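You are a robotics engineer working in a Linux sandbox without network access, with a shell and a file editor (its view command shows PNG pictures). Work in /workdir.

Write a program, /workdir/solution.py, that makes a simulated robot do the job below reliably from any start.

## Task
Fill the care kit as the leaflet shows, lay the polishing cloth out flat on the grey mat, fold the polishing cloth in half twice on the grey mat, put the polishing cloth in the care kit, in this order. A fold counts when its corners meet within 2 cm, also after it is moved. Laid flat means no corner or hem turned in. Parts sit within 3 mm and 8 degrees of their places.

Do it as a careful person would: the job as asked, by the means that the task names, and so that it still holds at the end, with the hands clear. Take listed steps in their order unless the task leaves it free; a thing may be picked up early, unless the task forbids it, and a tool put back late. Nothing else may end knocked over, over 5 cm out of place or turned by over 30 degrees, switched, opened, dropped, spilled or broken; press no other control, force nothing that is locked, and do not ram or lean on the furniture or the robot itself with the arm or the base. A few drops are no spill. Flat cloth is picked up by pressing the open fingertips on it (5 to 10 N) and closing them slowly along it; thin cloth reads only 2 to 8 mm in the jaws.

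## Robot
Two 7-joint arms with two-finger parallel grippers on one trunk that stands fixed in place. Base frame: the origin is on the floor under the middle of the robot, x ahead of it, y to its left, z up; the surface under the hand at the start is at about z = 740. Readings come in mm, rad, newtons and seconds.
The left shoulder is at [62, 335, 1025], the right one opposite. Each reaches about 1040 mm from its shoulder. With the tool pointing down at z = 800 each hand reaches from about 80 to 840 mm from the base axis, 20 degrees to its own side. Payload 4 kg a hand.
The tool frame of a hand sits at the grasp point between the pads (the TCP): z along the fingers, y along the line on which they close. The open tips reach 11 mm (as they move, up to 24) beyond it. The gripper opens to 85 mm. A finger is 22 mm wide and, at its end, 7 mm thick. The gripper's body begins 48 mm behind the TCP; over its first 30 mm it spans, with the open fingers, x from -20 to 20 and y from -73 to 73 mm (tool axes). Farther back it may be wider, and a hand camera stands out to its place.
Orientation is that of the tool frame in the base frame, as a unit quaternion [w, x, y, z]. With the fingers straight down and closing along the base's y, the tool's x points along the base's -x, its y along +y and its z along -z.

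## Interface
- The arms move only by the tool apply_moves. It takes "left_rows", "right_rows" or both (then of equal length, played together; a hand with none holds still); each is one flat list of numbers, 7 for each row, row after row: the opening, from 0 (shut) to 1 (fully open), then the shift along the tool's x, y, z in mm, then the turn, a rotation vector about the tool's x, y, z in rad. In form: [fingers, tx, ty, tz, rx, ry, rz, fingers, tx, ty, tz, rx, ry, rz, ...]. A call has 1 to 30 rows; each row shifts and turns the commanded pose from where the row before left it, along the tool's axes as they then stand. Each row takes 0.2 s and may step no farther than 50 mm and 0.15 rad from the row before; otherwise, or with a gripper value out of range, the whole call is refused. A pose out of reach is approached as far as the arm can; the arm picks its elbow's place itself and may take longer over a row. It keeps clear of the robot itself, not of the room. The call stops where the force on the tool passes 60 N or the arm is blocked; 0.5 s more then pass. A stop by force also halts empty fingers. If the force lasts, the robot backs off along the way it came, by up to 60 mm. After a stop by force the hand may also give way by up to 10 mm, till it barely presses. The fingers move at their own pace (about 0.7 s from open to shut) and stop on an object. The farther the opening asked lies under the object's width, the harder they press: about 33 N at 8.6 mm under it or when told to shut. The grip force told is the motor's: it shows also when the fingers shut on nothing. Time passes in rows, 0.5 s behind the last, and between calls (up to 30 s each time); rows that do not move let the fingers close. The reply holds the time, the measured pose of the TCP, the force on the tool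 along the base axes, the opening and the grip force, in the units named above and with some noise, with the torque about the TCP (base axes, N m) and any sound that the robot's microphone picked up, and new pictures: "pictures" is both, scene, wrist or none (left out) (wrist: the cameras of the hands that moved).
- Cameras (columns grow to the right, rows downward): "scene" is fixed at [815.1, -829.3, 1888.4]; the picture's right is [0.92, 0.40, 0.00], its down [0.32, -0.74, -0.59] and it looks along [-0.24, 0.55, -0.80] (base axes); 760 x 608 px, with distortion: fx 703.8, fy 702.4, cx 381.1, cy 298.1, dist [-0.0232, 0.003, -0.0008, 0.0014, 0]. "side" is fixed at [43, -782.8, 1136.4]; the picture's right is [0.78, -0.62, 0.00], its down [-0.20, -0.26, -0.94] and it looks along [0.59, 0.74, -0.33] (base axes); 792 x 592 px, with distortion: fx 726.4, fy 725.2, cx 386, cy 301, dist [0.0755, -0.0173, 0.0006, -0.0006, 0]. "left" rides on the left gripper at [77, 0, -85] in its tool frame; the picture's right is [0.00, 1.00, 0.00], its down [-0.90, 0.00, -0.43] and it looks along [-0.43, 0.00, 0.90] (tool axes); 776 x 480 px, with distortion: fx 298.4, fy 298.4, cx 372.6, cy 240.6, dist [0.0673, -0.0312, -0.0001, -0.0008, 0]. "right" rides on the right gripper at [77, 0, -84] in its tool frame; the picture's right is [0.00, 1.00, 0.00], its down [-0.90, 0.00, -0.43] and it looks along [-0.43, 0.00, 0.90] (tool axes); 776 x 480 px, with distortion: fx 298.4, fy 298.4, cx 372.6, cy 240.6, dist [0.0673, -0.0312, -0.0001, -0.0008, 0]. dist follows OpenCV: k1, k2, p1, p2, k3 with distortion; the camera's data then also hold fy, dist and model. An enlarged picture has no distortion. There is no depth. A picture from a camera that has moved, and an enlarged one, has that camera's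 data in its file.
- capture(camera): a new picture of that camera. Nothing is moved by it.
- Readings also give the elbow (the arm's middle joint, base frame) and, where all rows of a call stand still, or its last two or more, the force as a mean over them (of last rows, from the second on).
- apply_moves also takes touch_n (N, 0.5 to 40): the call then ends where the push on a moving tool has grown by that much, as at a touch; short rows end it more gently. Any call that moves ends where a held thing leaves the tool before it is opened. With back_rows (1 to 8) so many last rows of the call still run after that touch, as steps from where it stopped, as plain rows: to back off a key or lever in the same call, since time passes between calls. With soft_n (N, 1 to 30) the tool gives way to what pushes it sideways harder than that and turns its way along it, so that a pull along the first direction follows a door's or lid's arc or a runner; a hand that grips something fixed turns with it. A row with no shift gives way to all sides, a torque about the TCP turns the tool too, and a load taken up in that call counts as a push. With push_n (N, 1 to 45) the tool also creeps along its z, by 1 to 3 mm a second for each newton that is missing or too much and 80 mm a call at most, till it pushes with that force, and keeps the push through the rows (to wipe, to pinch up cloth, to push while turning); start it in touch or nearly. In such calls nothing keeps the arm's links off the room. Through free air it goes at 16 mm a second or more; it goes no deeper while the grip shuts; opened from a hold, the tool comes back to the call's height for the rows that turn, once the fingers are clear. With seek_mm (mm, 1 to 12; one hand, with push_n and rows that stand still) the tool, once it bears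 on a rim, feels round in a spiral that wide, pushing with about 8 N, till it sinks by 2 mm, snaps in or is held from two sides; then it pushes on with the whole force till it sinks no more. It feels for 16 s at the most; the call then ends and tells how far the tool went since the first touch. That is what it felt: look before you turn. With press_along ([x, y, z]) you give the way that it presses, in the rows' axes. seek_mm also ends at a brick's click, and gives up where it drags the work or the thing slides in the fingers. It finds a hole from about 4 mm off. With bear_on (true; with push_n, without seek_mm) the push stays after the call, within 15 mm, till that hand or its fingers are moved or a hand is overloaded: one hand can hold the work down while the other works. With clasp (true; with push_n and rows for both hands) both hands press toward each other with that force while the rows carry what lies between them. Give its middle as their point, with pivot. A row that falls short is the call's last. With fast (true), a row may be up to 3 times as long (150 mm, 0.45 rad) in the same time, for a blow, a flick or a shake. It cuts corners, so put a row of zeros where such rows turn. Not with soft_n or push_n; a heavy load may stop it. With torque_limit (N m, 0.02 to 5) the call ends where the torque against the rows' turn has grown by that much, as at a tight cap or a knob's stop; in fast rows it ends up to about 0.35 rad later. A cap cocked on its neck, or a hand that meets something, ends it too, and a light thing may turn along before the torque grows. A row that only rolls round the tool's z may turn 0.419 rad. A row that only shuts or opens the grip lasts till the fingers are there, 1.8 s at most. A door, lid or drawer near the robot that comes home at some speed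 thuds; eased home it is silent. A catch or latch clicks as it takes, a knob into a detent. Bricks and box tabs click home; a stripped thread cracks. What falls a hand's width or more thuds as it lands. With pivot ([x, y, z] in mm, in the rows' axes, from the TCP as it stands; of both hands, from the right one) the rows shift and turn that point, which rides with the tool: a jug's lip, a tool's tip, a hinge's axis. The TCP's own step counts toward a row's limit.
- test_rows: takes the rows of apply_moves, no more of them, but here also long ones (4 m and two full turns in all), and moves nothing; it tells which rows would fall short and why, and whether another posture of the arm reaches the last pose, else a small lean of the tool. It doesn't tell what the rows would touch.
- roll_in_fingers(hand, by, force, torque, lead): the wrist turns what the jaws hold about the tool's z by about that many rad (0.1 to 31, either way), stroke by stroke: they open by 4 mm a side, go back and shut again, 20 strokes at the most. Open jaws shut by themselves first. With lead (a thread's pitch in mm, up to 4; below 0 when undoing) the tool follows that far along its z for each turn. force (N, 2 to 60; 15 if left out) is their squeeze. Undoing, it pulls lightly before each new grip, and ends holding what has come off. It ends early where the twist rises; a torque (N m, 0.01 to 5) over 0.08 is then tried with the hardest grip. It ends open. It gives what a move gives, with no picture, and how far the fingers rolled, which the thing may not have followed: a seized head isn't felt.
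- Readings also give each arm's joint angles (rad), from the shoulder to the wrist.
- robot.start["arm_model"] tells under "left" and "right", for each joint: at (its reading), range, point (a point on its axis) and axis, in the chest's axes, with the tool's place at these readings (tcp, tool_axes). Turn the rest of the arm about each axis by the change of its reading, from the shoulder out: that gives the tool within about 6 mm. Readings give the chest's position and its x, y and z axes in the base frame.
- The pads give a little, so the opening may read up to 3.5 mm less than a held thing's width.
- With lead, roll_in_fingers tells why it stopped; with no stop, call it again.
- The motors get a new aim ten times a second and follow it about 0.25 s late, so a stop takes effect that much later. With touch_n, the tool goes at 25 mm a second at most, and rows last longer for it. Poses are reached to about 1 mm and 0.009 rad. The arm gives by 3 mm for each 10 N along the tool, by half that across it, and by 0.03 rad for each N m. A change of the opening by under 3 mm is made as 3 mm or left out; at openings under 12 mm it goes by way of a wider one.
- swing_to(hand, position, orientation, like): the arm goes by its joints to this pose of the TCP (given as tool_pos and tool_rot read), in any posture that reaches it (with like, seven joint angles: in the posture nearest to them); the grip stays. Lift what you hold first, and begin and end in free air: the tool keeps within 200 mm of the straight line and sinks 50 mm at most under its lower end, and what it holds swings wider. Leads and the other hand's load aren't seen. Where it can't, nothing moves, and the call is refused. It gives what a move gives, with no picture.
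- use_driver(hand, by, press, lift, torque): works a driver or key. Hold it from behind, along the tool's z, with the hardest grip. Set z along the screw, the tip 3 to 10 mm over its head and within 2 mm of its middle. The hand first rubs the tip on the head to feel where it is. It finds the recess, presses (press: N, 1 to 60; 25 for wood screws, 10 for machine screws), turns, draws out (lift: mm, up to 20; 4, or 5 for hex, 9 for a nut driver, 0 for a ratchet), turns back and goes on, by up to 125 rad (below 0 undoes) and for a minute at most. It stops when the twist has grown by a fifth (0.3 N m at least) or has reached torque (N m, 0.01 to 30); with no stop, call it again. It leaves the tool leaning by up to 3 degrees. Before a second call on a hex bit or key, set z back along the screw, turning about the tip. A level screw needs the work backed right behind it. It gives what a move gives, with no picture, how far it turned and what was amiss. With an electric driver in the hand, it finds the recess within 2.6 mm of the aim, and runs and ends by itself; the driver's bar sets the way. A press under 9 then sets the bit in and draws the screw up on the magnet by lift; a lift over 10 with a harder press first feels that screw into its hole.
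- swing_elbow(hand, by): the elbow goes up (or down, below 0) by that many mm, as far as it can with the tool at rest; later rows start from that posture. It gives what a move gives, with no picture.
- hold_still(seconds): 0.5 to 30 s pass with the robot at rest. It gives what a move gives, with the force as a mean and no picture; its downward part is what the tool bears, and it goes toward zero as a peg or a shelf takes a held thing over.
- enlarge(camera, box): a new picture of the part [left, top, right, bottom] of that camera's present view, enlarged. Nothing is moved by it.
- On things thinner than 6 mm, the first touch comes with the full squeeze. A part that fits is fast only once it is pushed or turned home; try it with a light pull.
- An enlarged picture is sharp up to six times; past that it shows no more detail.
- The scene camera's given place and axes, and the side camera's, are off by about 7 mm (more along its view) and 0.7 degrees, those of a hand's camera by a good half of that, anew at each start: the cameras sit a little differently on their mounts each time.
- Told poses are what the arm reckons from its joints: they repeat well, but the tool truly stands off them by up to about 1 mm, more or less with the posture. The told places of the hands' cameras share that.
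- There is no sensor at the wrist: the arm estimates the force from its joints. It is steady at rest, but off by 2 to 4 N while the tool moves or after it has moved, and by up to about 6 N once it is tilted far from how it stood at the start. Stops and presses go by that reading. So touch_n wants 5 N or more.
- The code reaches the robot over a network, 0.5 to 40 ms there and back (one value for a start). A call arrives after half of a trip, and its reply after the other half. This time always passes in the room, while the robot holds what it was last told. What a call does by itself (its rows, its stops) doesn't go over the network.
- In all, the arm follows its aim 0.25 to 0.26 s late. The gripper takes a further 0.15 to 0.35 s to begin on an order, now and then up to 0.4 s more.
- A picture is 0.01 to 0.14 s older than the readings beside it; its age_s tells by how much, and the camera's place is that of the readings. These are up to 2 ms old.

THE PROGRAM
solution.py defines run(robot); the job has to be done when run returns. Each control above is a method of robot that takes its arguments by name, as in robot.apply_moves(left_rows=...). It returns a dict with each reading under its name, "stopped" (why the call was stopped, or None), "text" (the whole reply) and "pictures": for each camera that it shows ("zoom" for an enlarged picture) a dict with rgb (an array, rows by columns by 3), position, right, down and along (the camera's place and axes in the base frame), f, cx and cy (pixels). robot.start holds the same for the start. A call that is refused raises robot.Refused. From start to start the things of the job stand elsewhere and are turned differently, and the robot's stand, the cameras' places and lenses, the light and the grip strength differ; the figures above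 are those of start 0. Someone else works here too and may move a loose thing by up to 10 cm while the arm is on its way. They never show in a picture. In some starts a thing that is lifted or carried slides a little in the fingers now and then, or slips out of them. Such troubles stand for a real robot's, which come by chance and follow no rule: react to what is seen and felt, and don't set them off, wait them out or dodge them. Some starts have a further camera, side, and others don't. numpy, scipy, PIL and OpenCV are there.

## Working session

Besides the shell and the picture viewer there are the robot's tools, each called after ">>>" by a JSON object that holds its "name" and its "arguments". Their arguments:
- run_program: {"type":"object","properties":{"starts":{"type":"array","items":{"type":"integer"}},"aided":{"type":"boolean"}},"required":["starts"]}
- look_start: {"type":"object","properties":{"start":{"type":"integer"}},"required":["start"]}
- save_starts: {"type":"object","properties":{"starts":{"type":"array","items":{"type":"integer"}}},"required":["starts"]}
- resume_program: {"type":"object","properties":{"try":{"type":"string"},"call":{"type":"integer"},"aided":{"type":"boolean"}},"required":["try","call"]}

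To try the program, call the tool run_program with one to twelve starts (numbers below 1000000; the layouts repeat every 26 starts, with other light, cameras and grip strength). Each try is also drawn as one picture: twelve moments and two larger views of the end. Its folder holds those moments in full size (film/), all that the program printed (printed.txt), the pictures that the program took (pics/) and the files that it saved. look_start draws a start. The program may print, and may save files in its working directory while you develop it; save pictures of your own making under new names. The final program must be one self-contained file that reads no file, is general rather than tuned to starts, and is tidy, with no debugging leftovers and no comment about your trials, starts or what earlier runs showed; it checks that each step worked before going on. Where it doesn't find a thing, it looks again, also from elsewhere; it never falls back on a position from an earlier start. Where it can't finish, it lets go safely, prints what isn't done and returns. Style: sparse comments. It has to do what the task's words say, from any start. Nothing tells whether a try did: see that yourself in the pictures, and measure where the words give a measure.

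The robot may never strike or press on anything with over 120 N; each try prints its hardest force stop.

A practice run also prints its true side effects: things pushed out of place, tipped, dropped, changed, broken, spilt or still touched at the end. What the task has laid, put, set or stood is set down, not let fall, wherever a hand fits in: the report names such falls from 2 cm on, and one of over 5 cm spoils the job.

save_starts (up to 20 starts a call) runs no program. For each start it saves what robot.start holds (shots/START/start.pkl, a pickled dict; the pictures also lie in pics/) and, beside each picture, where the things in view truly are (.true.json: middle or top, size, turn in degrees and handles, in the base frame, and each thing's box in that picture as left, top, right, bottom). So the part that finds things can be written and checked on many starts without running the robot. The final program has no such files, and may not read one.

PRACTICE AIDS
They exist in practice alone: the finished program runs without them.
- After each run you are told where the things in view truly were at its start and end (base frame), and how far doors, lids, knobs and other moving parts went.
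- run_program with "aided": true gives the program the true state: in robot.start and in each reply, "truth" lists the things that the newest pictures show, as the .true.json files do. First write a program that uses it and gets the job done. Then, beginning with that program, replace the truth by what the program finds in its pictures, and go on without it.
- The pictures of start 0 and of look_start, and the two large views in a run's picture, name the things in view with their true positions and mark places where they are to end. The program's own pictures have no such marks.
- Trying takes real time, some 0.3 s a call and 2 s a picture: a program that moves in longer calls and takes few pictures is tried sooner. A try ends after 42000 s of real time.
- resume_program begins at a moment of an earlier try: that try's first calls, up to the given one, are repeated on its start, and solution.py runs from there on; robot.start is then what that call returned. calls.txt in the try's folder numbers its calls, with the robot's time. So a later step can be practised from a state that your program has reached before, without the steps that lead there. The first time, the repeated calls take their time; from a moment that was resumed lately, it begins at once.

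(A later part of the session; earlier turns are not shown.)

```bash
cd /workdir; for s in 104 106 108 118 120 112; do echo "== $s"; grep -v "^cal" runs/020_start$s/log.txt | sed 's/, /,/g; s/^ *//; s/ T \[\[.*\]\]//' | cut -c1-130 | tr '\n' '|' ; echo; done
```

```text
== 104
[4] t=15.7 flatten|[5] see A=0.424 L=[344,58,299,146] tips=[121,83,88,96,85] open=0.44 top=772 max=345|[5] t=19.0 spread|pinch 38 l=4.4/7 r=2.0/33|[14] see A=0.862 L=[285,289,286,239] tips=[87,110,105,112,96] open=0.9 top=764 max=394|[14] t=50.8 spread|pinch 38 l=1.6/34 r=2.0/34|[25] see A=0.785 L=[231,283,239,290] tips=[105,92,90,115] open=0.8 top=750 max=348|[25] t=74.0 shake_out|pinch 28 l=4.4/3 r=85.2/0|<30> stopped in row 4 (left hand): the held thing left the tool; the commanded pose is now the measured one|[30] t=91.5 put_down|[33] see A=0.792 L=[229,284,240,290] tips=[104,95,108,119] open=0.81 top=751 max=345|[33] t=97.2 spread|pinch 38 l=2.0/34 r=2.0/34|[45] see A=0.789 L=[224,288,229,282] tips=[105,127,98,112] open=0.81 top=757 max=340|TROUBLE Trouble('the cloth would not lie flat')|[45] t=121.7 trouble | l p=[496.4,50.4,1000.6] F=[-0.9,1.1,1.9] w=85.2 gf=0.0 | r p=[496.5,-169.4,1000.5] F=[2.2,0.6,-0.3] w=85.2 |
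== 106
[4] t=15.4 flatten|[5] see A=0.419 L=[150,344,56,294] tips=[87,122,83,90,96] open=0.44 top=772 max=345|[5] t=18.7 spread|pinch 38 l=3.1/5 r=6.6/11|unjam 1 l=3.1/5 r=2.1/27|[14] see A=0.880 L=[271,290,289,277] tips=[82,101,90,98] open=0.91 top=764 max=409|[14] t=48.0 tug|[16] see A=0.943 L=[286,289,296,296] tips=[85,100,90,98] open=0.98 top=747 max=421|[16] t=55.7 tug|[18] see A=0.948 L=[288,296,298,294] tips=[88,100,90,88] open=0.98 top=746 max=422|[18] t=62.1 fold_once|pinch 36 l=2.4/3 r=7.7/16|unjam 1 l=2.4/2 r=2.1/26|[25] see A=0.501 L=[297,153,298,146] tips=[104,103,94,96] open=0.52 top=755 max=303|[25] t=90.5 fold_twice|pinch 50 l=4.5/3 r=3.1/3|overhang [137,144] true far up/low [120,135] near up/low [123,145]|[30] see A=0.488 L=[285,155,290,145] tips=[101,101,83,91] open=0.51 top=753 max=293|pinch 56 l=3.5/4 r=2.8/5|overhang [135,144] true far up/low [119,134] near up/low [120,146]|[35] see A=0.466 L=[262,150,279,146] tips=[114,91,103,85,91] open=0.49 top=760 max=292|pinch 46 l=2.4/26 r=2.4/27|overhang [135,142] true far up/low [119,134] near up/low [119,148]|[43] see A=0.287 L=[144,153,136,177] tips=[97,95,117,127,125,112] open=0.3 top=771 max=79|[43] t=157.5 stow|pinch 60 l=3.1/27 r=2.8/27|[51] see A=0.278 L=[177,158,117,175] tips=[81,92,74,114] open=0.28 top=773 max=171|[51] t=182.8 flatten|[52] see A=0.260 L=[178,159,121,168] tips=[56,91,92,111] open=0.28 top=773 max=171|[52] t=186.1 shake_out|pinch 32 l=85.0/0 r=7.7/13|unjam 1 l=85.0/0 r=5.9/26|unjam 2 l=85.0/0 r=5.9/27|[62] see A=0.345 L=[292,134,267,10] tips=[121,88,127,113,108,122] open=0.37 top=774 max=264|[62] t=223.5 shake_out|pinch 33 l=85.0/0 r=3.1/4|[70] see A=0.271 L=[79,232,114,187] tips=[119,74,123,114,107] open=0.28 top=779 max=235|[70] t=254.9 spread|pinch 38 l=3.1/4 r=2.1/26|[87] see A=0.390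 L=[70,261,189,308] tips=[90,81,112,80] open=0.41 top=768 max=348|[87] t=300.9 spread|pinch 38 l=2.1/4 r=5.2/4|[99] see A=0.793 L=[265,293,244,283] tips=[91,98,91,96] open=0.81 top=761 max=383|[99] t=325.4 spread|pinch 38 l=3.5/3 r=3.1/6|[108] see A=0.778 L=[237,289,238,290] tips=[89,89,58,95] open=0.8 top=756 max=375|[108] t=346.3 shake_out|pinch 36 l=85.0/0 r=2.4/3|[116] see A=0.355 L=[42,338,28,321] tips=[111,91,85] open=0.37 top=780 max=323|TROUBLE Trouble('the cloth would not lie flat')|[116] t=374.6 trouble | l p=[546.4,99.0,999.8] F=[-2.6,0.4,0.8] w=85.0 gf=0.1 | r p=[544.6,-119.5,1000.0] F=[-0.6,0.6,0.2] w=85.0 |
== 108
[4] t=15.6 flatten|[5] see A=0.421 L=[346,58,299,142] tips=[120,82,84,98,71] open=0.45 top=771 max=348|[5] t=19.1 spread|pinch 38 l=2.0/26 r=2.0/25|[17] see A=0.915 L=[281,291,285,292] tips=[84,98,86,97] open=0.95 top=755 max=413|[17] t=46.4 tug|[19] see A=0.942 L=[289,288,296,295] tips=[83,97,87,97] open=0.98 top=749 max=420|[19] t=54.0 tug|[21] see A=0.950 L=[291,297,298,295] tips=[86,100,87,84] open=0.99 top=746 max=422|[21] t=60.3 fold_once|pinch 36 l=3.7/3 r=8.2/15|unjam 0 l=3.7/3 r=8.5/8|unjam 1 l=3.7/2 r=7.1/26|[29] see A=0.493 L=[300,145,299,144] tips=[95,104,92,94] open=0.52 top=753 max=301|[29] t=93.6 fold_twice|pinch 50 l=2.7/25 r=3.1/8|overhang [137,140] true far up/low [127,136] near up/low [128,142]|[37] see A=0.271 L=[145,150,153,156] tips=[103,105,98,91,121] open=0.28 top=759 max=42|[37] t=123.6 stow|pinch 60 l=5.4/5 r=4.8/4|[45] see A=0.262 L=[133,162,152,159] tips=[91,111,98,107] open=0.27 top=769 max=27|[45] t=149.7 flatten|[46] see A=0.250 L=[133,157,156,140] tips=[88,106,120,117] open=0.27 top=769 max=27|[46] t=152.3 shake_out|pinch 38 l=85.3/0 r=3.7/5|[54] see A=0.191 L=[126,122,164,99] tips=[101,92,98,110] open=0.2 top=785 max=138|[54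] t=182.7 shake_out|pinch 27 l=1.7/25 r=84.7/0|[62] see A=0.342 L=[25,270,120,290] tips=[108,127,103,94] open=0.36 top=765 max=243|[62] t=209.4 spread|pinch 38 l=3.1/6 r=2.7/8|[75] see A=0.406 L=[81,297,126,298] tips=[103,91,117,112] open=0.41 top=763 max=275|[75] t=235.5 spread|pinch 38 l=2.0/26 r=2.0/25|[88] see A=0.500 L=[196,268,104,290] tips=[117,93,110,115,104] open=0.51 top=761 max=271|[88] t=261.2 spread|pinch 38 l=6.8/11 r=2.4/10|unjam 0 l=7.1/9 r=2.4/10|unjam 1 l=2.4/26 r=2.4/10|[102] see A=0.532 L=[184,298,115,294] tips=[125,108,126,88] open=0.54 top=759 max=286|[102] t=289.4 shake_out|pinch 37 l=2.7/26 r=85.3/0|[110] see A=0.294 L=[60,258,71,240] tips=[95,99,119,104,121] open=0.31 top=769 max=217|TROUBLE Trouble('the cloth would not lie flat')|[110] t=316.4 trouble | l p=[496.0,149.1,999.6] F=[1.8,-0.1,-1.8] w=85.3 gf=0.0 | r p=[495.2,-70.1,1000.1] F=[0.2,-1.5,0.0] w=85.3|
== 118
[4] t=18.5 flatten|[5] see A=0.413 L=[337,58,288,156] tips=[84,116,82,87,96] open=0.44 top=770 max=339|[5] t=22.4 spread|pinch 38 l=2.0/35 r=2.0/35|[14] see A=0.903 L=[276,289,291,277] tips=[86,104,81,98] open=0.93 top=754 max=413|[14] t=45.4 tug|[16] see A=0.940 L=[285,287,296,294] tips=[85,98,85,95] open=0.98 top=746 max=421|[16] t=52.9 tug|[18] see A=0.951 L=[286,297,298,292] tips=[88,98,90,87] open=0.99 top=748 max=421|[18] t=59.3 fold_once|pinch 36 l=6.7/16 r=2.9/5|unjam 1 l=2.0/35 r=2.9/4|[25] see A=0.489 L=[299,145,299,146] tips=[91,92,104,93] open=0.51 top=751 max=300|[25] t=85.5 fold_twice|pinch 50 l=3.5/4 r=4.9/4|overhang [136,131] true far up/low [123,134] near up/low [126,132]|[33] see A=0.255 L=[149,149,152,143] tips=[95,120,83,117] open=0.28 top=769 max=25|[33] t=114.9 stow|pinch 60 l=5.5/7 r=6.4/15|unjam 1 l=5.5/6 r=4.3/35|[42] see A=0.250 L=[125,159,140,164] tips=[86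,98,104,120] open=0.26 top=770 max=28|[42] t=142.5 flatten|[43] see A=0.249 L=[136,161,141,147] tips=[69,99,122] open=0.26 top=770 max=28|[43] t=145.8 shake_out|pinch 34 l=85.3/0 r=7.5/15|unjam 1 l=85.3/0 r=7.5/14|unjam 2 l=85.3/0 r=7.5/14|[53] see A=0.377 L=[317,122,236,64] tips=[94,104,122,122,88,126] open=0.4 top=772 max=273|[53] t=186.4 spread|pinch 38 l=2.0/35 r=2.9/16|[67] see A=0.371 L=[154,182,148,277] tips=[95,115,113,105,91] open=0.39 top=767 max=281|[67] t=220.3 shake_out|pinch 31 l=1.7/35 r=85.3/0|[75] see A=0.489 L=[274,139,289,93] tips=[108,97,124] open=0.5 top=769 max=312|[75] t=244.7 shake_out|pinch 33 l=2.3/4 r=85.3/0|[83] see A=0.301 L=[60,301,49,262] tips=[81,127,125,96,115] open=0.31 top=785 max=237|[83] t=273.8 shake_out|pinch 28 l=5.2/4 r=85.3/0|[91] see A=0.256 L=[98,183,168,159] tips=[111,105,102] open=0.28 top=780 max=147|[91] t=304.5 shake_out|pinch 30 l=84.7/0 r=3.2/34|[99] see A=0.266 L=[34,270,62,278] tips=[127,117,94,109,124] open=0.29 top=785 max=237|TROUBLE Trouble('the cloth would not lie flat')|[99] t=330.8 trouble | l p=[443.9,200.2,1000.7] F=[-0.4,1.1,-0.5] w=84.7 gf=0.0 | r p=[444.5,-20.9,1000.1] F=[2.1,1.3,1.0] w=85.3 |
== 120
[4] t=16.4 flatten|[5] see A=0.426 L=[343,58,301,141] tips=[119,82,89,99,85] open=0.44 top=771 max=344|[5] t=20.5 spread|pinch 38 l=2.0/24 r=2.4/7|[15] see A=0.883 L=[278,289,283,280] tips=[85,108,85,97] open=0.91 top=756 max=411|[15] t=49.1 tug|[17] see A=0.937 L=[289,288,292,294] tips=[86,105,86,98] open=0.97 top=748 max=420|[17] t=56.6 tug|[19] see A=0.943 L=[290,298,292,293] tips=[88,106,85,87] open=0.98 top=748 max=422|[19] t=62.9 fold_once|pinch 36 l=2.0/24 r=8.2/11|unjam 0 l=2.0/25 r=7.1/18|unjam 1 l=2.0/25 r=2.0/25|[27] see A=0.497 L=[300,146,298,144] tips=[92,117,85,87] open=0.52 top=751 max=301|[27] t=91.6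 fold_twice|pinch 50 l=5.1/6 r=2.4/25|overhang [146,141] true far up/low [127,142] near up/low [126,143]|[32] see A=0.483 L=[283,146,289,144] tips=[103,120,84,85] open=0.5 top=759 max=295|pinch 56 l=2.4/25 r=7.5/11|unjam 0 l=2.4/25 r=2.4/10|overhang [142,141] true far up/low [124,140] near up/low [122,142]|[38] see A=0.476 L=[269,149,285,144] tips=[101,122,81,90] open=0.5 top=762 max=295|pinch 46 l=6.8/9 r=2.4/25|unjam 0 l=2.4/23 r=2.4/24|overhang [141,146] true far up/low [127,140] near up/low [119,147]|[44] see A=0.478 L=[270,149,285,144] tips=[100,122,82,90] open=0.5 top=762 max=293|pinch 52 l=7.5/12 r=4.8/4|unjam 0 l=6.8/15 r=4.8/4|unjam 1 l=6.8/14 r=4.8/4|overhang [141,146] true far up/low [126,139] near up/low [120,147]|[54] see A=0.305 L=[147,153,133,202] tips=[107,89,101,114,116] open=0.31 top=772 max=125|[54] t=207.3 stow|pinch 60 l=4.1/4 r=2.7/25|[62] see A=0.299 L=[168,161,116,215] tips=[96,88,95,74,104,99] open=0.3 top=781 max=209|[62] t=232.5 flatten|[63] see A=0.269 L=[156,164,117,188] tips=[74,88,127,112,90,122] open=0.3 top=781 max=209|[63] t=237.1 shake_out|pinch 35 l=85.3/0 r=4.1/5|[71] see A=0.252 L=[164,113,166,119] tips=[99,101,120] open=0.26 top=796 max=135|[71] t=267.0 shake_out|pinch 36 l=2.4/24 r=85.3/0|[79] see A=0.275 L=[258,73,263,49] tips=[107,117,121] open=0.29 top=783 max=184|[79] t=291.9 shake_out|pinch 31 l=6.8/11 r=85.3/0|unjam 0 l=6.1/4 r=85.3/0|unjam 1 l=5.4/5 r=85.3/0|[89] see A=0.279 L=[63,228,103,241] tips=[117,116,104,119,116] open=0.29 top=784 max=195|[89] t=338.4 spread|pinch 38 l=3.7/25 r=6.1/8|unjam 0 l=3.7/25 r=4.1/25|[98] see A=0.341 L=[87,249,116,261] tips=[120,106,118,113] open=0.35 top=773 max=244|[98] t=363.5 spread|pinch 38 l=3.7/25 r=5.4/5|[109] see A=0.415 L=[94,219,181,286] tips=[110,77,97,121,83] open=0.42 top=770 max=285|[109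] t=387.2 spread|pinch 38 l=3.1/24 r=3.1/3|[120] see A=0.428 L=[56,252,209,259] tips=[108,97,115,109] open=0.44 top=777 max=259|TROUBLE Trouble('the cloth would not lie flat')|[120] t=412.3 trouble | l p=[445.2,99.5,1000.2] F=[-0.1,-2.2,2.7] w=85.3 gf=0.0 | r p=[446.1,-120.5,1000.6] F=[-0.3,-3.0,0.0] w=85|
== 112
[4] t=15.4 flatten|[5] see A=0.420 L=[342,55,300,144] tips=[120,84,85,95,87] open=0.44 top=767 max=345|[5] t=18.6 spread|pinch 38 l=4.0/9 r=2.2/4|[16] see A=0.858 L=[268,290,289,247] tips=[83,100,107,110,96] open=0.89 top=766 max=393|[16] t=48.2 spread|pinch 38 l=2.2/11 r=2.5/5|[26] see A=0.788 L=[233,282,245,278] tips=[112,97,96,113] open=0.82 top=754 max=352|[26] t=69.3 shake_out|pinch 37 l=85.3/0 r=3.2/4|[34] see A=0.386 L=[96,318,36,286] tips=[110,89,118,104] open=0.41 top=774 max=332|[34] t=100.1 spread|pinch 38 l=7.2/15 r=3.6/11|unjam 1 l=2.2/28 r=3.6/12|[49] see A=0.490 L=[89,233,220,302] tips=[105,98,113,100] open=0.51 top=767 max=318|TROUBLE Trouble('the cloth would not lie flat')|[49] t=128.7 trouble | l p=[545.5,149.5,1001.4] F=[-0.6,0.9,-0.7] w=85.3 gf=0.2 | r p=[545.3,-70.8,1000.3] F=[0.9,-1.8,0.9] w=85.3|
```

```bash
cd /workdir && for s in 105 111 115 119 123 107; do echo "== $s"; grep -v "^cal" runs/020_start$s/log.txt | sed 's/, /,/g; s/^ *//; s/ T \[\[.*\]\]//; s/ tips=\[[^]]*\]//; s/ top=[0-9]*//' | cut -c1-130 | tr '\n' '|' ; echo; done
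```

```text
== 105
[4] t=15.7 flatten|[5] see A=0.417 L=[346,57,301,142] open=0.44 max=348|[5] t=18.8 spread|pinch 38 l=2.8/4 r=6.4/16|unjam 0 l=2.8/5 r=2.0/35|[15] see A=0.920 L=[282,289,286,290] open=0.96 max=414|[15] t=49.4 tug|[17] see A=0.951 L=[290,288,296,295] open=0.98 max=420|[17] t=57.1 tug|[19] see A=0.952 L=[291,296,297,293] open=0.99 max=421|[19] t=63.4 fold_once|pinch 36 l=2.4/7 r=7.6/19|unjam 0 l=2.4/6 r=7.2/22|unjam 1 l=2.4/6 r=2.0/35|[27] see A=0.503 L=[299,153,297,146] open=0.53 max=303|[27] t=93.6 flatten|[28] see A=0.503 L=[299,153,297,146] open=0.53 max=303|[28] t=95.0 shake_out|pinch 31 l=85.2/0 r=2.0/34|[36] see A=0.368 L=[144,186,178,222] open=0.39 max=229|[36] t=120.4 shake_out|pinch 27 l=2.8/5 r=85.2/0|[44] see A=0.379 L=[72,297,114,258] open=0.4 max=273|[44] t=149.0 shake_out|pinch 37 l=5.2/6 r=85.2/0|[52] see A=0.298 L=[76,264,119,235] open=0.32 max=257|[52] t=181.3 spread|pinch 38 l=5.2/7 r=2.0/35|[60] see A=0.677 L=[227,273,239,209] open=0.69 max=308|[60] t=208.4 spread|pinch 38 l=2.4/13 r=2.4/6|[72] see A=0.657 L=[197,265,230,250] open=0.67 max=338|TROUBLE Trouble('the cloth would not lie flat')|[72] t=234.5 trouble | l p=[596.7,99.6,1000.6] F=[1.3,1.3,-1.1] w=84.8 gf=0.1 | r p=[595.7,-120.8,1001.9] F=[0.7,-0.5,-1.5] w=85.2|
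== 111
[4] t=16.0 flatten|[5] see A=0.422 L=[341,57,299,142] open=0.44 max=344|[5] t=19.6 spread|pinch 38 l=2.8/10 r=3.2/6|[15] see A=0.898 L=[274,289,271,292] open=0.93 max=406|[15] t=47.7 tug|[17] see A=0.927 L=[285,289,281,296] open=0.96 max=412|[17] t=55.1 tug|[19] see A=0.935 L=[289,296,285,295] open=0.97 max=418|[19] t=61.4 fold_once|pinch 36 l=2.0/21 r=2.0/43|[25] see A=0.479 L=[297,147,298,138] open=0.5 max=299|[25] t=91.3 flatten|[26] see A=0.479 L=[296,147,298,138] open=0.5 max=299|[26] t=92.6 shake_out|pinch 37 l=85.2/0 r=2.8/11|[34] see A=0.427 L=[295,79,283,127] open=0.45 max=247|[34] t=124.0 shake_out|pinch 36 l=2.8/11 r=85.2/0|[42] see A=0.418 L=[148,206,131,271] open=0.44 max=217|[42] t=156.3 spread|pinch 38 l=2.8/10 r=2.8/14|[50] see A=0.454 L=[124,290,127,284] open=0.47 max=283|[50] t=177.8 shake_out|pinch 32 l=3.2/6 r=85.2/0|[58] see A=0.274 L=[268,98,267,28] open=0.3 max=161|[58] t=208.7 spread|pinch 38 l=3.2/11 r=1.6/38|[71] see A=0.478 L=[127,251,174,288] open=0.49 max=293|TROUBLE Trouble('the cloth would not lie flat')|[71] t=236.5 trouble | l p=[447.2,48.9,1000.5] F=[0.0,-0.5,-1.9] w=85.2 gf=0.1 | r p=[446.9,-169.7,1001.1] F=[1.5,0.0,0.9] w=85.2 |
== 115
[4] t=15.7 flatten|[5] see A=0.431 L=[160,341,57,292] open=0.44 max=344|[5] t=18.8 spread|pinch 38 l=2.2/11 r=1.9/4|[16] see A=0.925 L=[274,288,296,288] open=0.95 max=407|[16] t=49.1 tug|[18] see A=0.960 L=[287,291,300,296] open=0.99 max=422|[18] t=56.8 tug|[20] see A=0.959 L=[289,297,302,294] open=0.99 max=422|[20] t=63.2 fold_once|pinch 36 l=7.0/17 r=2.2/6|unjam 1 l=5.5/26 r=2.2/6|[27] see A=0.488 L=[301,148,300,142] open=0.51 max=303|[27] t=90.2 flatten|[28] see A=0.488 L=[301,149,300,141] open=0.51 max=303|[28] t=91.5 shake_out|pinch 30 l=3.3/3 r=85.1/0|[36] see A=0.343 L=[236,146,246,73] open=0.36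 max=211|[36] t=121.1 spread|pinch 38 l=2.2/11 r=2.2/11|[50] see A=0.741 L=[152,293,294,288] open=0.76 max=377|[50] t=148.6 spread|pinch 38 l=1.9/8 r=2.2/7|[62] see A=0.805 L=[231,289,252,297] open=0.82 max=376|[62] t=174.6 spread|pinch 38 l=2.2/4 r=3.0/10|[74] see A=0.797 L=[247,293,226,283] open=0.81 max=386|[74] t=198.7 shake_out|pinch 31 l=85.1/0 r=1.5/27|[82] see A=0.385 L=[62,355,34,347] open=0.41 max=387|TROUBLE Trouble('the cloth would not lie flat')|[82] t=223.9 trouble | l p=[546.7,149.2,1000.7] F=[-0.7,-0.1,0.3] w=85.1 gf=0.0 | r p=[545.7,-71.8,999.7] F=[0.9,0.2,-0.1] w=85.1 |
== 119
[4] t=16.4 flatten|[5] see A=0.420 L=[337,59,293,149] open=0.45 max=340|[5] t=20.1 spread|pinch 38 l=2.4/10 r=1.9/8|[14] see A=0.869 L=[271,286,263,285] open=0.9 max=398|[14] t=46.9 tug|[16] see A=0.918 L=[284,287,275,295] open=0.96 max=411|[16] t=54.5 tug|[18] see A=0.926 L=[287,297,279,295] open=0.97 max=418|[18] t=60.8 fold_once|pinch 36 l=1.9/9 r=1.9/44|[24] see A=0.480 L=[296,143,297,145] open=0.51 max=300|[24] t=92.4 flatten|[25] see A=0.480 L=[297,143,297,145] open=0.51 max=300|[25] t=93.8 shake_out|pinch 27 l=85.2/0 r=2.9/7|[33] see A=0.305 L=[281,139,234,25] open=0.33 max=227|[33] t=125.7 spread|pinch 38 l=2.4/20 r=2.9/19|[47] see A=0.284 L=[135,250,76,270] open=0.29 max=291|[47] t=154.3 shake_out|pinch 30 l=85.2/0 r=4.3/12|[55] see A=0.322 L=[241,140,283,51] open=0.34 max=287|[55] t=184.5 spread|pinch 38 l=2.4/44 r=3.6/16|[64] see A=0.300 L=[126,281,27,288] open=0.31 max=285|[64] t=208.4 shake_out|pinch 29 l=1.9/14 r=85.2/0|[72] see A=0.324 L=[52,253,125,246] open=0.35 max=178|TROUBLE Trouble('the cloth would not lie flat')|[72] t=239.0 trouble | l p=[446.5,100.0,1000.6] F=[-0.3,-0.4,0.0] w=85.2 gf=0.0 | r p=[445.4,-120.3,1000.7] F=[0.8,0.3,0.8] w=85.2|
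== 123
[4] t=15.7 flatten|[5] see A=0.417 L=[340,55,299,142] open=0.44 max=344|[5] t=19.1 spread|pinch 38 l=6.8/17 r=2.4/7|unjam 0 l=2.8/10 r=2.4/7|[15] see A=0.858 L=[276,290,289,250] open=0.89 max=395|[15] t=53.4 spread|pinch 38 l=2.4/8 r=2.0/12|[25] see A=0.782 L=[238,287,239,276] open=0.8 max=355|[25] t=75.3 shake_out|pinch 30 l=85.2/0 r=2.0/3|[33] see A=0.285 L=[39,288,36,279] open=0.3 max=287|[33] t=103.3 spread|pinch 38 l=6.0/13 r=2.4/30|unjam 0 l=3.2/29 r=2.4/30|[47] see A=0.385 L=[49,248,171,262] open=0.39 max=295|TROUBLE Trouble('the cloth would not lie flat')|[47] t=131.9 trouble | l p=[546.2,198.8,1000.6] F=[1.3,-0.1,1.2] w=85.2 gf=0.1 | r p=[546.5,-21.7,1001.0] F=[1.8,-0.2,-0.1] w=85.2|
== 107
[4] t=15.4 flatten|[5] see A=0.424 L=[344,57,301,142] open=0.44 max=345|[5] t=18.6 spread|pinch 38 l=3.2/2 r=6.8/14|unjam 2 l=3.2/2 r=6.5/13|unjam 0 l=3.2/3 r=2.0/23|[17] see A=0.934 L=[282,289,294,293] open=0.97 max=421|[17] t=51.1 tug|[19] see A=0.953 L=[290,288,300,296] open=0.99 max=423|[19] t=58.7 tug|[21] see A=0.954 L=[289,298,301,294] open=0.99 max=423|[21] t=65.2 fold_once|pinch 36 l=2.4/5 r=8.0/16|unjam 2 l=2.4/4 r=7.7/15|unjam 0 l=2.4/4 r=8.3/7|[29] see A=0.495 L=[301,147,301,143] open=0.52 max=302|[29] t=99.9 flatten|[30] see A=0.495 L=[301,147,300,143] open=0.52 max=302|[30] t=101.3 shake_out|pinch 31 l=3.6/4 r=84.8/0|[38] see A=0.291 L=[144,173,76,255] open=0.3 max=184|[38] t=130.8 spread|pinch 38 l=2.4/23 r=6.5/11|unjam 2 l=2.4/23 r=6.5/10|unjam 0 l=2.4/23 r=6.5/10|[57] see A=0.405 L=[84,289,148,304] open=0.4 max=305|[57] t=175.4 spread|pinch 38 l=5.3/12 r=2.7/4|[68] see A=0.279 L=[80,292,102,261] open=0.29 max=295|[68] t=199.5 shake_out|pinch 33 l=3.6/4 r=84.8/0|[76] see A=0.280 L=[61,285,91,290] open=0.31 max=298|[76] t=230.7 spread|pinch 38 l=3.6/23 r=4.4/10|[87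] see A=0.294 L=[62,293,65,281] open=0.3 max=288|TROUBLE Trouble('the cloth would not lie flat')|[87] t=255.3 trouble | l p=[597.2,99.5,1000.4] F=[0.9,0.4,0.0] w=85.2 gf=0.0 | r p=[596.8,-120.3,1000.9] F=[0.5,0.9,0.2] w=85.2 gf|
```

```bash
cd /workdir; ls; ls src dev; wc -l src/*.py dev/*.py; ls runs 2>/dev/null | tail; ls -d */ 
```

```text
dev
pics
runs
shots
solution.py
src
start0
view
dev:
core0.py
crop.py
fake.py
folds.py
last.sh
lg.sh
mont.py
off.py
spy.py
t1.py
t2.py
t3.py
t4.py
t5.py
t6.py
t7.py
truth.py
w0.py
w1.py
x1.py
x2.py
x3.py
x4.py
x5.py
x6.py
x7.py
x8.py
x9.py
y1.py
y2.py
z1.py
z2.py
z3.py

src:
a_base.py
b_view.py
c_site.py
e_cloth_sight.py
f_arms.py
h_cloth.py
    67 src/a_base.py
    88 src/b_view.py
   122 src/c_site.py
    72 src/e_cloth_sight.py
   147 src/f_arms.py
   302 src/h_cloth.py
   157 dev/core0.py
    10 dev/crop.py
    23 dev/fake.py
    19 dev/folds.py
    14 dev/mont.py
    38 dev/off.py
    31 dev/spy.py
     8 dev/t1.py
    13 dev/t2.py
    11 dev/t3.py
    16 dev/t4.py
    10 dev/t5.py
     7 dev/t6.py
    11 dev/t7.py
     9 dev/truth.py
    30 dev/w0.py
    24 dev/w1.py
    22 dev/x1.py
    24 dev/x2.py
    62 dev/x3.py
   101 dev/x4.py
    31 dev/x5.py
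    99 dev/x6.py
    17 dev/x7.py
   104 dev/x8.py
   111 dev/x9.py
    51 dev/y1.py
    13 dev/y2.py
    68 dev/z1.py
   120 dev/z2.py
    55 dev/z3.py
  2107 total
020_start106
020_start107
020_start108
020_start111
020_start112
020_start115
020_start118
020_start119
020_start120
020_start123
dev/
pics/
runs/
shots/
src/
start0/
view/
```

```bash
cd /workdir; cat src/a_base.py src/b_view.py src/c_site.py
```

```text
"""Fill the care kit, spread the polishing cloth, fold it twice and lay it in the kit."""
import math
import re
from collections import namedtuple

import cv2
import numpy as np
from scipy import ndimage
from scipy.optimize import least_squares
from scipy.spatial.transform import Rotation

HANDS = ("left", "right")
SIDE = {"left": 1, "right": -1}
TABLE = 740.0
UP = np.array([0.0, 0.0, 1.0])


class Trouble(Exception):
    """A step that could not be done."""


def vec(*values):
    return np.array(values, float)


def norm(v):
    return float(np.linalg.norm(v))


def unit(v):
    return v / max(norm(v), 1e-9)


def level(p, z=0.0):
    return vec(p[0], p[1], z)


def heading(degrees):
    return vec(math.cos(math.radians(degrees)), math.sin(math.radians(degrees)), 0)


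def bearing(v):
    return math.degrees(math.atan2(v[1], v[0]))


def wrap(angle, period=360):
    return (angle + period / 2) % period - period / 2


def turn(axis, degrees):
    return Rotation.from_rotvec(unit(axis) * math.radians(degrees)).as_matrix()


def aim(azimuth=0.0, lean=0.0):
    """Tool axes with the camera on the azimuth side and the fingers leaning that way."""
    return Rotation.from_euler("ZY", [azimuth, -lean], degrees=True).as_matrix() @ np.diag([1.0, -1.0, -1.0])


def tip_length(width):
    return math.sqrt(57.15 ** 2 - (width / 2 - 6) ** 2) - 32.83


def circle(count):
    angles = np.arange(count) * 2 * math.pi / count
    return np.stack([np.cos(angles), np.sin(angles), np.zeros(count)], 1)


# ---------------------------------------------------------------- pictures

class View:
    """A picture with its camera; `mount` is the camera's (shared, refined) mounting error."""

    def __init__(self, picture, mount, tool=None):
        self.rgb = np.asarray(picture["rgb"], np.float32)
        self.focal = vec(picture["f"], picture.get("fy", picture["f"]))
        self.centre = vec(picture["cx"], picture["cy"])
        self.dist = vec(*picture.get("dist", [0] * 5))
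        self.told_place = vec(*picture["position"])
        self.told_axes = np.array([picture[k] for k in ("right", "down", "along")], float).T
        self.mount = mount
        self.clear = np.ones(self.rgb.shape[:2], np.float32)
        if tool is not None:
            self.hide_hand(*tool)

    def pose(self, mount=None):
        mount = self.mount if mount is None else mount
        return (self.told_place + self.told_axes @ mount[:3],
                self.told_axes @ Rotation.from_rotvec(mount[3:] / 300).as_matrix())

    def distort(self, x, y):
        k1, k2, p1, p2, k3 = self.dist
        r2 = np.minimum(x * x + y * y, 2.6)
        gain = 1 + r2 * (k1 + r2 * (k2 + r2 * k3))
        return (x * gain + 2 * p1 * x * y + p2 * (r2 + 2 * x * x),
                y * gain + p1 * (r2 + 2 * y * y) + 2 * p2 * x * y)

    def project(self, points):
        place, axes = self.pose()
        q = (points - place) @ axes
        depth = np.maximum(q[..., 2], 1.0)
        x, y = np.clip(q[..., 0] / depth, -20, 20), np.clip(q[..., 1] / depth, -20, 20)
        return np.stack(self.distort(x, y), -1) * self.focal + self.centre

    def rays(self, pixels):
        seen = (pixels - self.centre) / self.focal
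        ideal = seen.copy()
        for _ in range(12):
            ideal += seen - np.stack(self.distort(ideal[..., 0], ideal[..., 1]), -1)
        return np.concatenate([ideal, np.ones_like(ideal[..., :1])], -1)

    def hit(self, rays, z, mount=None):
        place, axes = self.pose(mount)
        way = rays @ axes.T
        return place + way * ((z - place[2]) / np.minimum(way[..., 2], -1e-3))[..., None]

    def pixel_size(self, points):
        place, axes = self.pose()
        return (points - place) @ axes[:, 2] / self.focal[0]

    def sample(self, image, points):
        """Values of an image of this view at a 2-D array of points in the room."""
        uv = self.project(points).astype(np.float32)
        return cv2.remap(image, uv[..., 0], uv[..., 1], cv2.INTER_LINEAR, borderValue=0)

    def hide(self, corners):
        outline = cv2.convexHull(np.clip(self.project(corners), -3000, 3000).astype(np.int32))
        cv2.fillConvexPoly(self.clear, outline, 0.0)

    def hide_hand(self, place, axes, width):
        tip, half = tip_length(width), width / 2
        boxes = [(22, -45, 45, -75, -50)]
        for s in (1, -1):
            boxes += [(13, s * (half - 1.5), s * (half + 10), tip - 42, tip + 1.5),
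                      (16, s * (half - 1.5), s * (half + 20), tip - 62, tip - 36),
                      (18, s * max(half - 18, 0), s * (half + 30), -75, tip - 54)]
        for x, y0, y1, z0, z1 in boxes:
            self.hide(place + np.array([[a, b, c] for a in (-x, x) for b in (y0, y1) for c in (z0, z1)]) @ axes.T)


class Chart:
    """A level grid of points; rows run along `yaw`, columns to the left of it."""

    def __init__(self, centre, half, cell, yaw=0.0):
        self.cell, self.ahead, self.left = cell, heading(yaw), heading(yaw + 90)
        self.origin = centre - self.ahead * half[0] - self.left * half[1]
        self.points = self.place(*np.mgrid[:int(2 * half[0] / cell) + 1, :int(2 * half[1] / cell) + 1])

    def place(self, row, col):
        return self.origin + self.cell * (np.multiply.outer(row, self.ahead) + np.multiply.outer(col, self.left))


def peak(image):
    return np.unravel_index(np.argmax(image), image.shape)


# ---------------------------------------------------------------- mat, kit, calibration

MAT_HALF = 200.0
INSERT_TOP, INSERT_HALF = TABLE + 20, (38.0, 108.0)
KIT_FLOOR, KIT_RIM = TABLE + 5, TABLE + 26
SOCKETS = np.array([[0, 81.5, 14.5], [0, 25.7, 22.5], [0, -34.0, 16.5], [0, -83.8, 9.5]])   # x, y, radius


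class Frame(namedtuple("Frame", "x y yaw")):
    """A level frame on the table."""

    def at(self, x=0.0, y=0.0, z=TABLE):
        return vec(self.x, self.y, z) + heading(self.yaw) * x + heading(self.yaw + 90) * y

    def local(self, points):
        d = points - vec(self.x, self.y, 0)
        return np.stack([d @ heading(self.yaw), d @ heading(self.yaw + 90)], -1)


def find_mat(views):
    """The grey square: the place where all sides step up to the brighter table."""
    best, n = (0, None), 100
    for yaw in range(-20, 21, 2):
        chart = Chart(vec(640, 0, TABLE), (480, 560), MAT_HALF * 2 / n, yaw)
        score = 0
        for view in views:
            tone = np.log(view.sample(view.rgb.max(2), chart.points) + 10)
            clear = cv2.erode(view.sample(view.clear, chart.points), np.ones((5, 5))) > 0.99
            for axis in (0, 1):
                step = (np.roll(tone, -2, axis) - np.roll(tone, 2, axis)) * clear
                down, up = (ndimage.uniform_filter1d(1.0 * ((s > 0.18) & (s < 0.8)), n - 6, 1 - axis) for s in (-step, step))
                score += np.roll(down, n // 2, axis) + np.roll(up, -n // 2, axis) * (0.4, 1)[axis]
        score = ndimage.gaussian_filter(score, 2.5)
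        score = score[n // 2:-n // 2, n // 2:-n // 2] / len(views)
        if score.max() > best[0]:
            row, col = peak(score)
            best = score.max(), Frame(*chart.place(row + n // 2, col + n // 2)[:2], yaw)
    return best[1] if best[0] > 0.7 else None


def find_kit(view, near, half, yaws=range(-30, 31, 5)):
    """The light insert with its four dark sockets in the dark tray."""
    cell = 2.0
    x, y = np.mgrid[-90:INSERT_HALF[0] + 5:cell, -INSERT_HALF[1] - 4:INSERT_HALF[1] + 5:cell]
    model = (abs(x) < INSERT_HALF[0]) & (abs(y) < INSERT_HALF[1])
    for sx, sy, radius in SOCKETS:
        model &= np.hypot(x - sx, y - sy) > radius
    model = cv2.GaussianBlur(model.astype(np.float32), (0, 0), 1)
    best = 0, None
    for yaw in yaws:
        chart = Chart(level(near, INSERT_TOP), (half[0] + 90, half[1] + 115), cell, yaw)
        score = cv2.matchTemplate(view.sample(view.rgb[..., 0], chart.points), model, cv2.TM_CCOEFF_NORMED)
        if score.max() > best[0]:
            row, col = peak(score)
            best = score.max(), Frame(*chart.place(row - x[0, 0] / cell, col - y[0, 0] / cell)[:2], yaw)
    return best[1] if best[0] > 0.55 else None


def mat_outline():
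    """Edge points with their normals, which point to the brighter side; the leaflet may hide the far edge."""
    along = np.arange(-175, 176, 10.0)[:, None]
    normals = np.repeat(circle(4)[1:], len(along), 0)
    return normals * MAT_HALF + np.tile(along, (3, 1)) * np.cross(UP, normals) + UP * TABLE, normals


def kit_outline(empty=range(4)):
    along = np.arange(-95, 96, 6.0)[:, None] * vec(0, 1, 0)
    points, normals = [along + vec(-INSERT_HALF[0], 0, 0)], [np.tile(vec(1, 0, 0), (len(along), 1))]
    for x, y, radius in SOCKETS[list(empty)]:
        normals.append(circle(int(radius * 1.6)))
        points.append(vec(x, y, 0) + normals[-1] * radius)
    return np.vstack(points) + UP * INSERT_TOP, np.vstack(normals)


def trace_edges(view, frame, outline, span):
    """Looks for the dark-to-bright step along each normal; gives the rays to those found."""
    axes = turn(UP, frame.yaw)
    points, normals = outline[0] @ axes.T + frame.at(z=0), outline[1] @ axes.T
    size = view.pixel_size(points)
    pitch = np.maximum(size / 2, span / 24)
    steps = np.arange(-30, 31)
    line = points[:, None] + normals[:, None] * (pitch[:, None] * steps)[..., None]
    tone = view.sample(view.rgb[..., 0], line)
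    slope = ndimage.gaussian_filter1d(tone, 1.6, axis=1, order=1)
    reach = np.ceil(span / pitch)[:, None]
    k = np.argmax(np.where(abs(steps) <= reach, slope, -1e3), 1)
    rows = np.arange(len(k))
    a, b, c = (slope[rows, k + i] for i in (-1, 0, 1))
    dark, bright = tone[rows, k - 4], tone[rows, k + 4]
    clear = np.where(abs(steps) <= reach + 4, view.sample(view.clear, line), 1).min(1) > 0.99
    good = clear & (size > 0) & (b > a) & (b >= c) & (bright > 1.2 * dark + 5)
    offset = (steps[k] + (a - c) / np.minimum(2 * (a - 2 * b + c), -1e-6)) * pitch
    found = points + normals * offset[:, None]
    return view.rays(view.project(found[good])), outline[0][good], outline[1][good], size[good]


def edge_errors(view, frame, edges, mount=None):
    rays, points, normals, size = edges
    seen = frame.local(view.hit(rays, points[:, 2], mount))
    return ((seen - points[:, :2]) * normals[:, :2]).sum(1) / size


def calibrate(views, mounts, mat, kit):
    """Fits the mat, the kit and both hand cameras' mounting errors to the edges in all views."""
    outlines = mat_outline(), kit_outline()
    x = vec(*mounts["left"], *mounts["right"], *mat, *kit, 0, 0)
    for spans in ((26, 10), (14, 7), (8, 5), (4, 2.5), (3, 2)):
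        frames = Frame(*x[12:15]), Frame(*x[15:18])
        traces = [(HANDS.index(hand), view, i, trace_edges(view, frames[i], outlines[i], spans[i]))
                  for hand, view in views for i in (0, 1)]

        def errors(x):
            found = [edge_errors(view, Frame(*x[12 + 3 * i:15 + 3 * i]), edges, x[6 * h:6 * h + 6]) - x[18 + i] * (spans[0] < 5)
                     for h, view, i, edges in traces]
            return np.concatenate(found + [x[:12] / 6, x[18:]])

        fit = least_squares(errors, x, loss="cauchy", f_scale=spans[0] / 9, max_nfev=30)
        x = fit.x
        mounts["left"][:], mounts["right"][:] = x[:6], x[6:12]
    return Frame(*x[12:15]), Frame(*x[15:18]), float(np.median(abs(fit.fun)))
```

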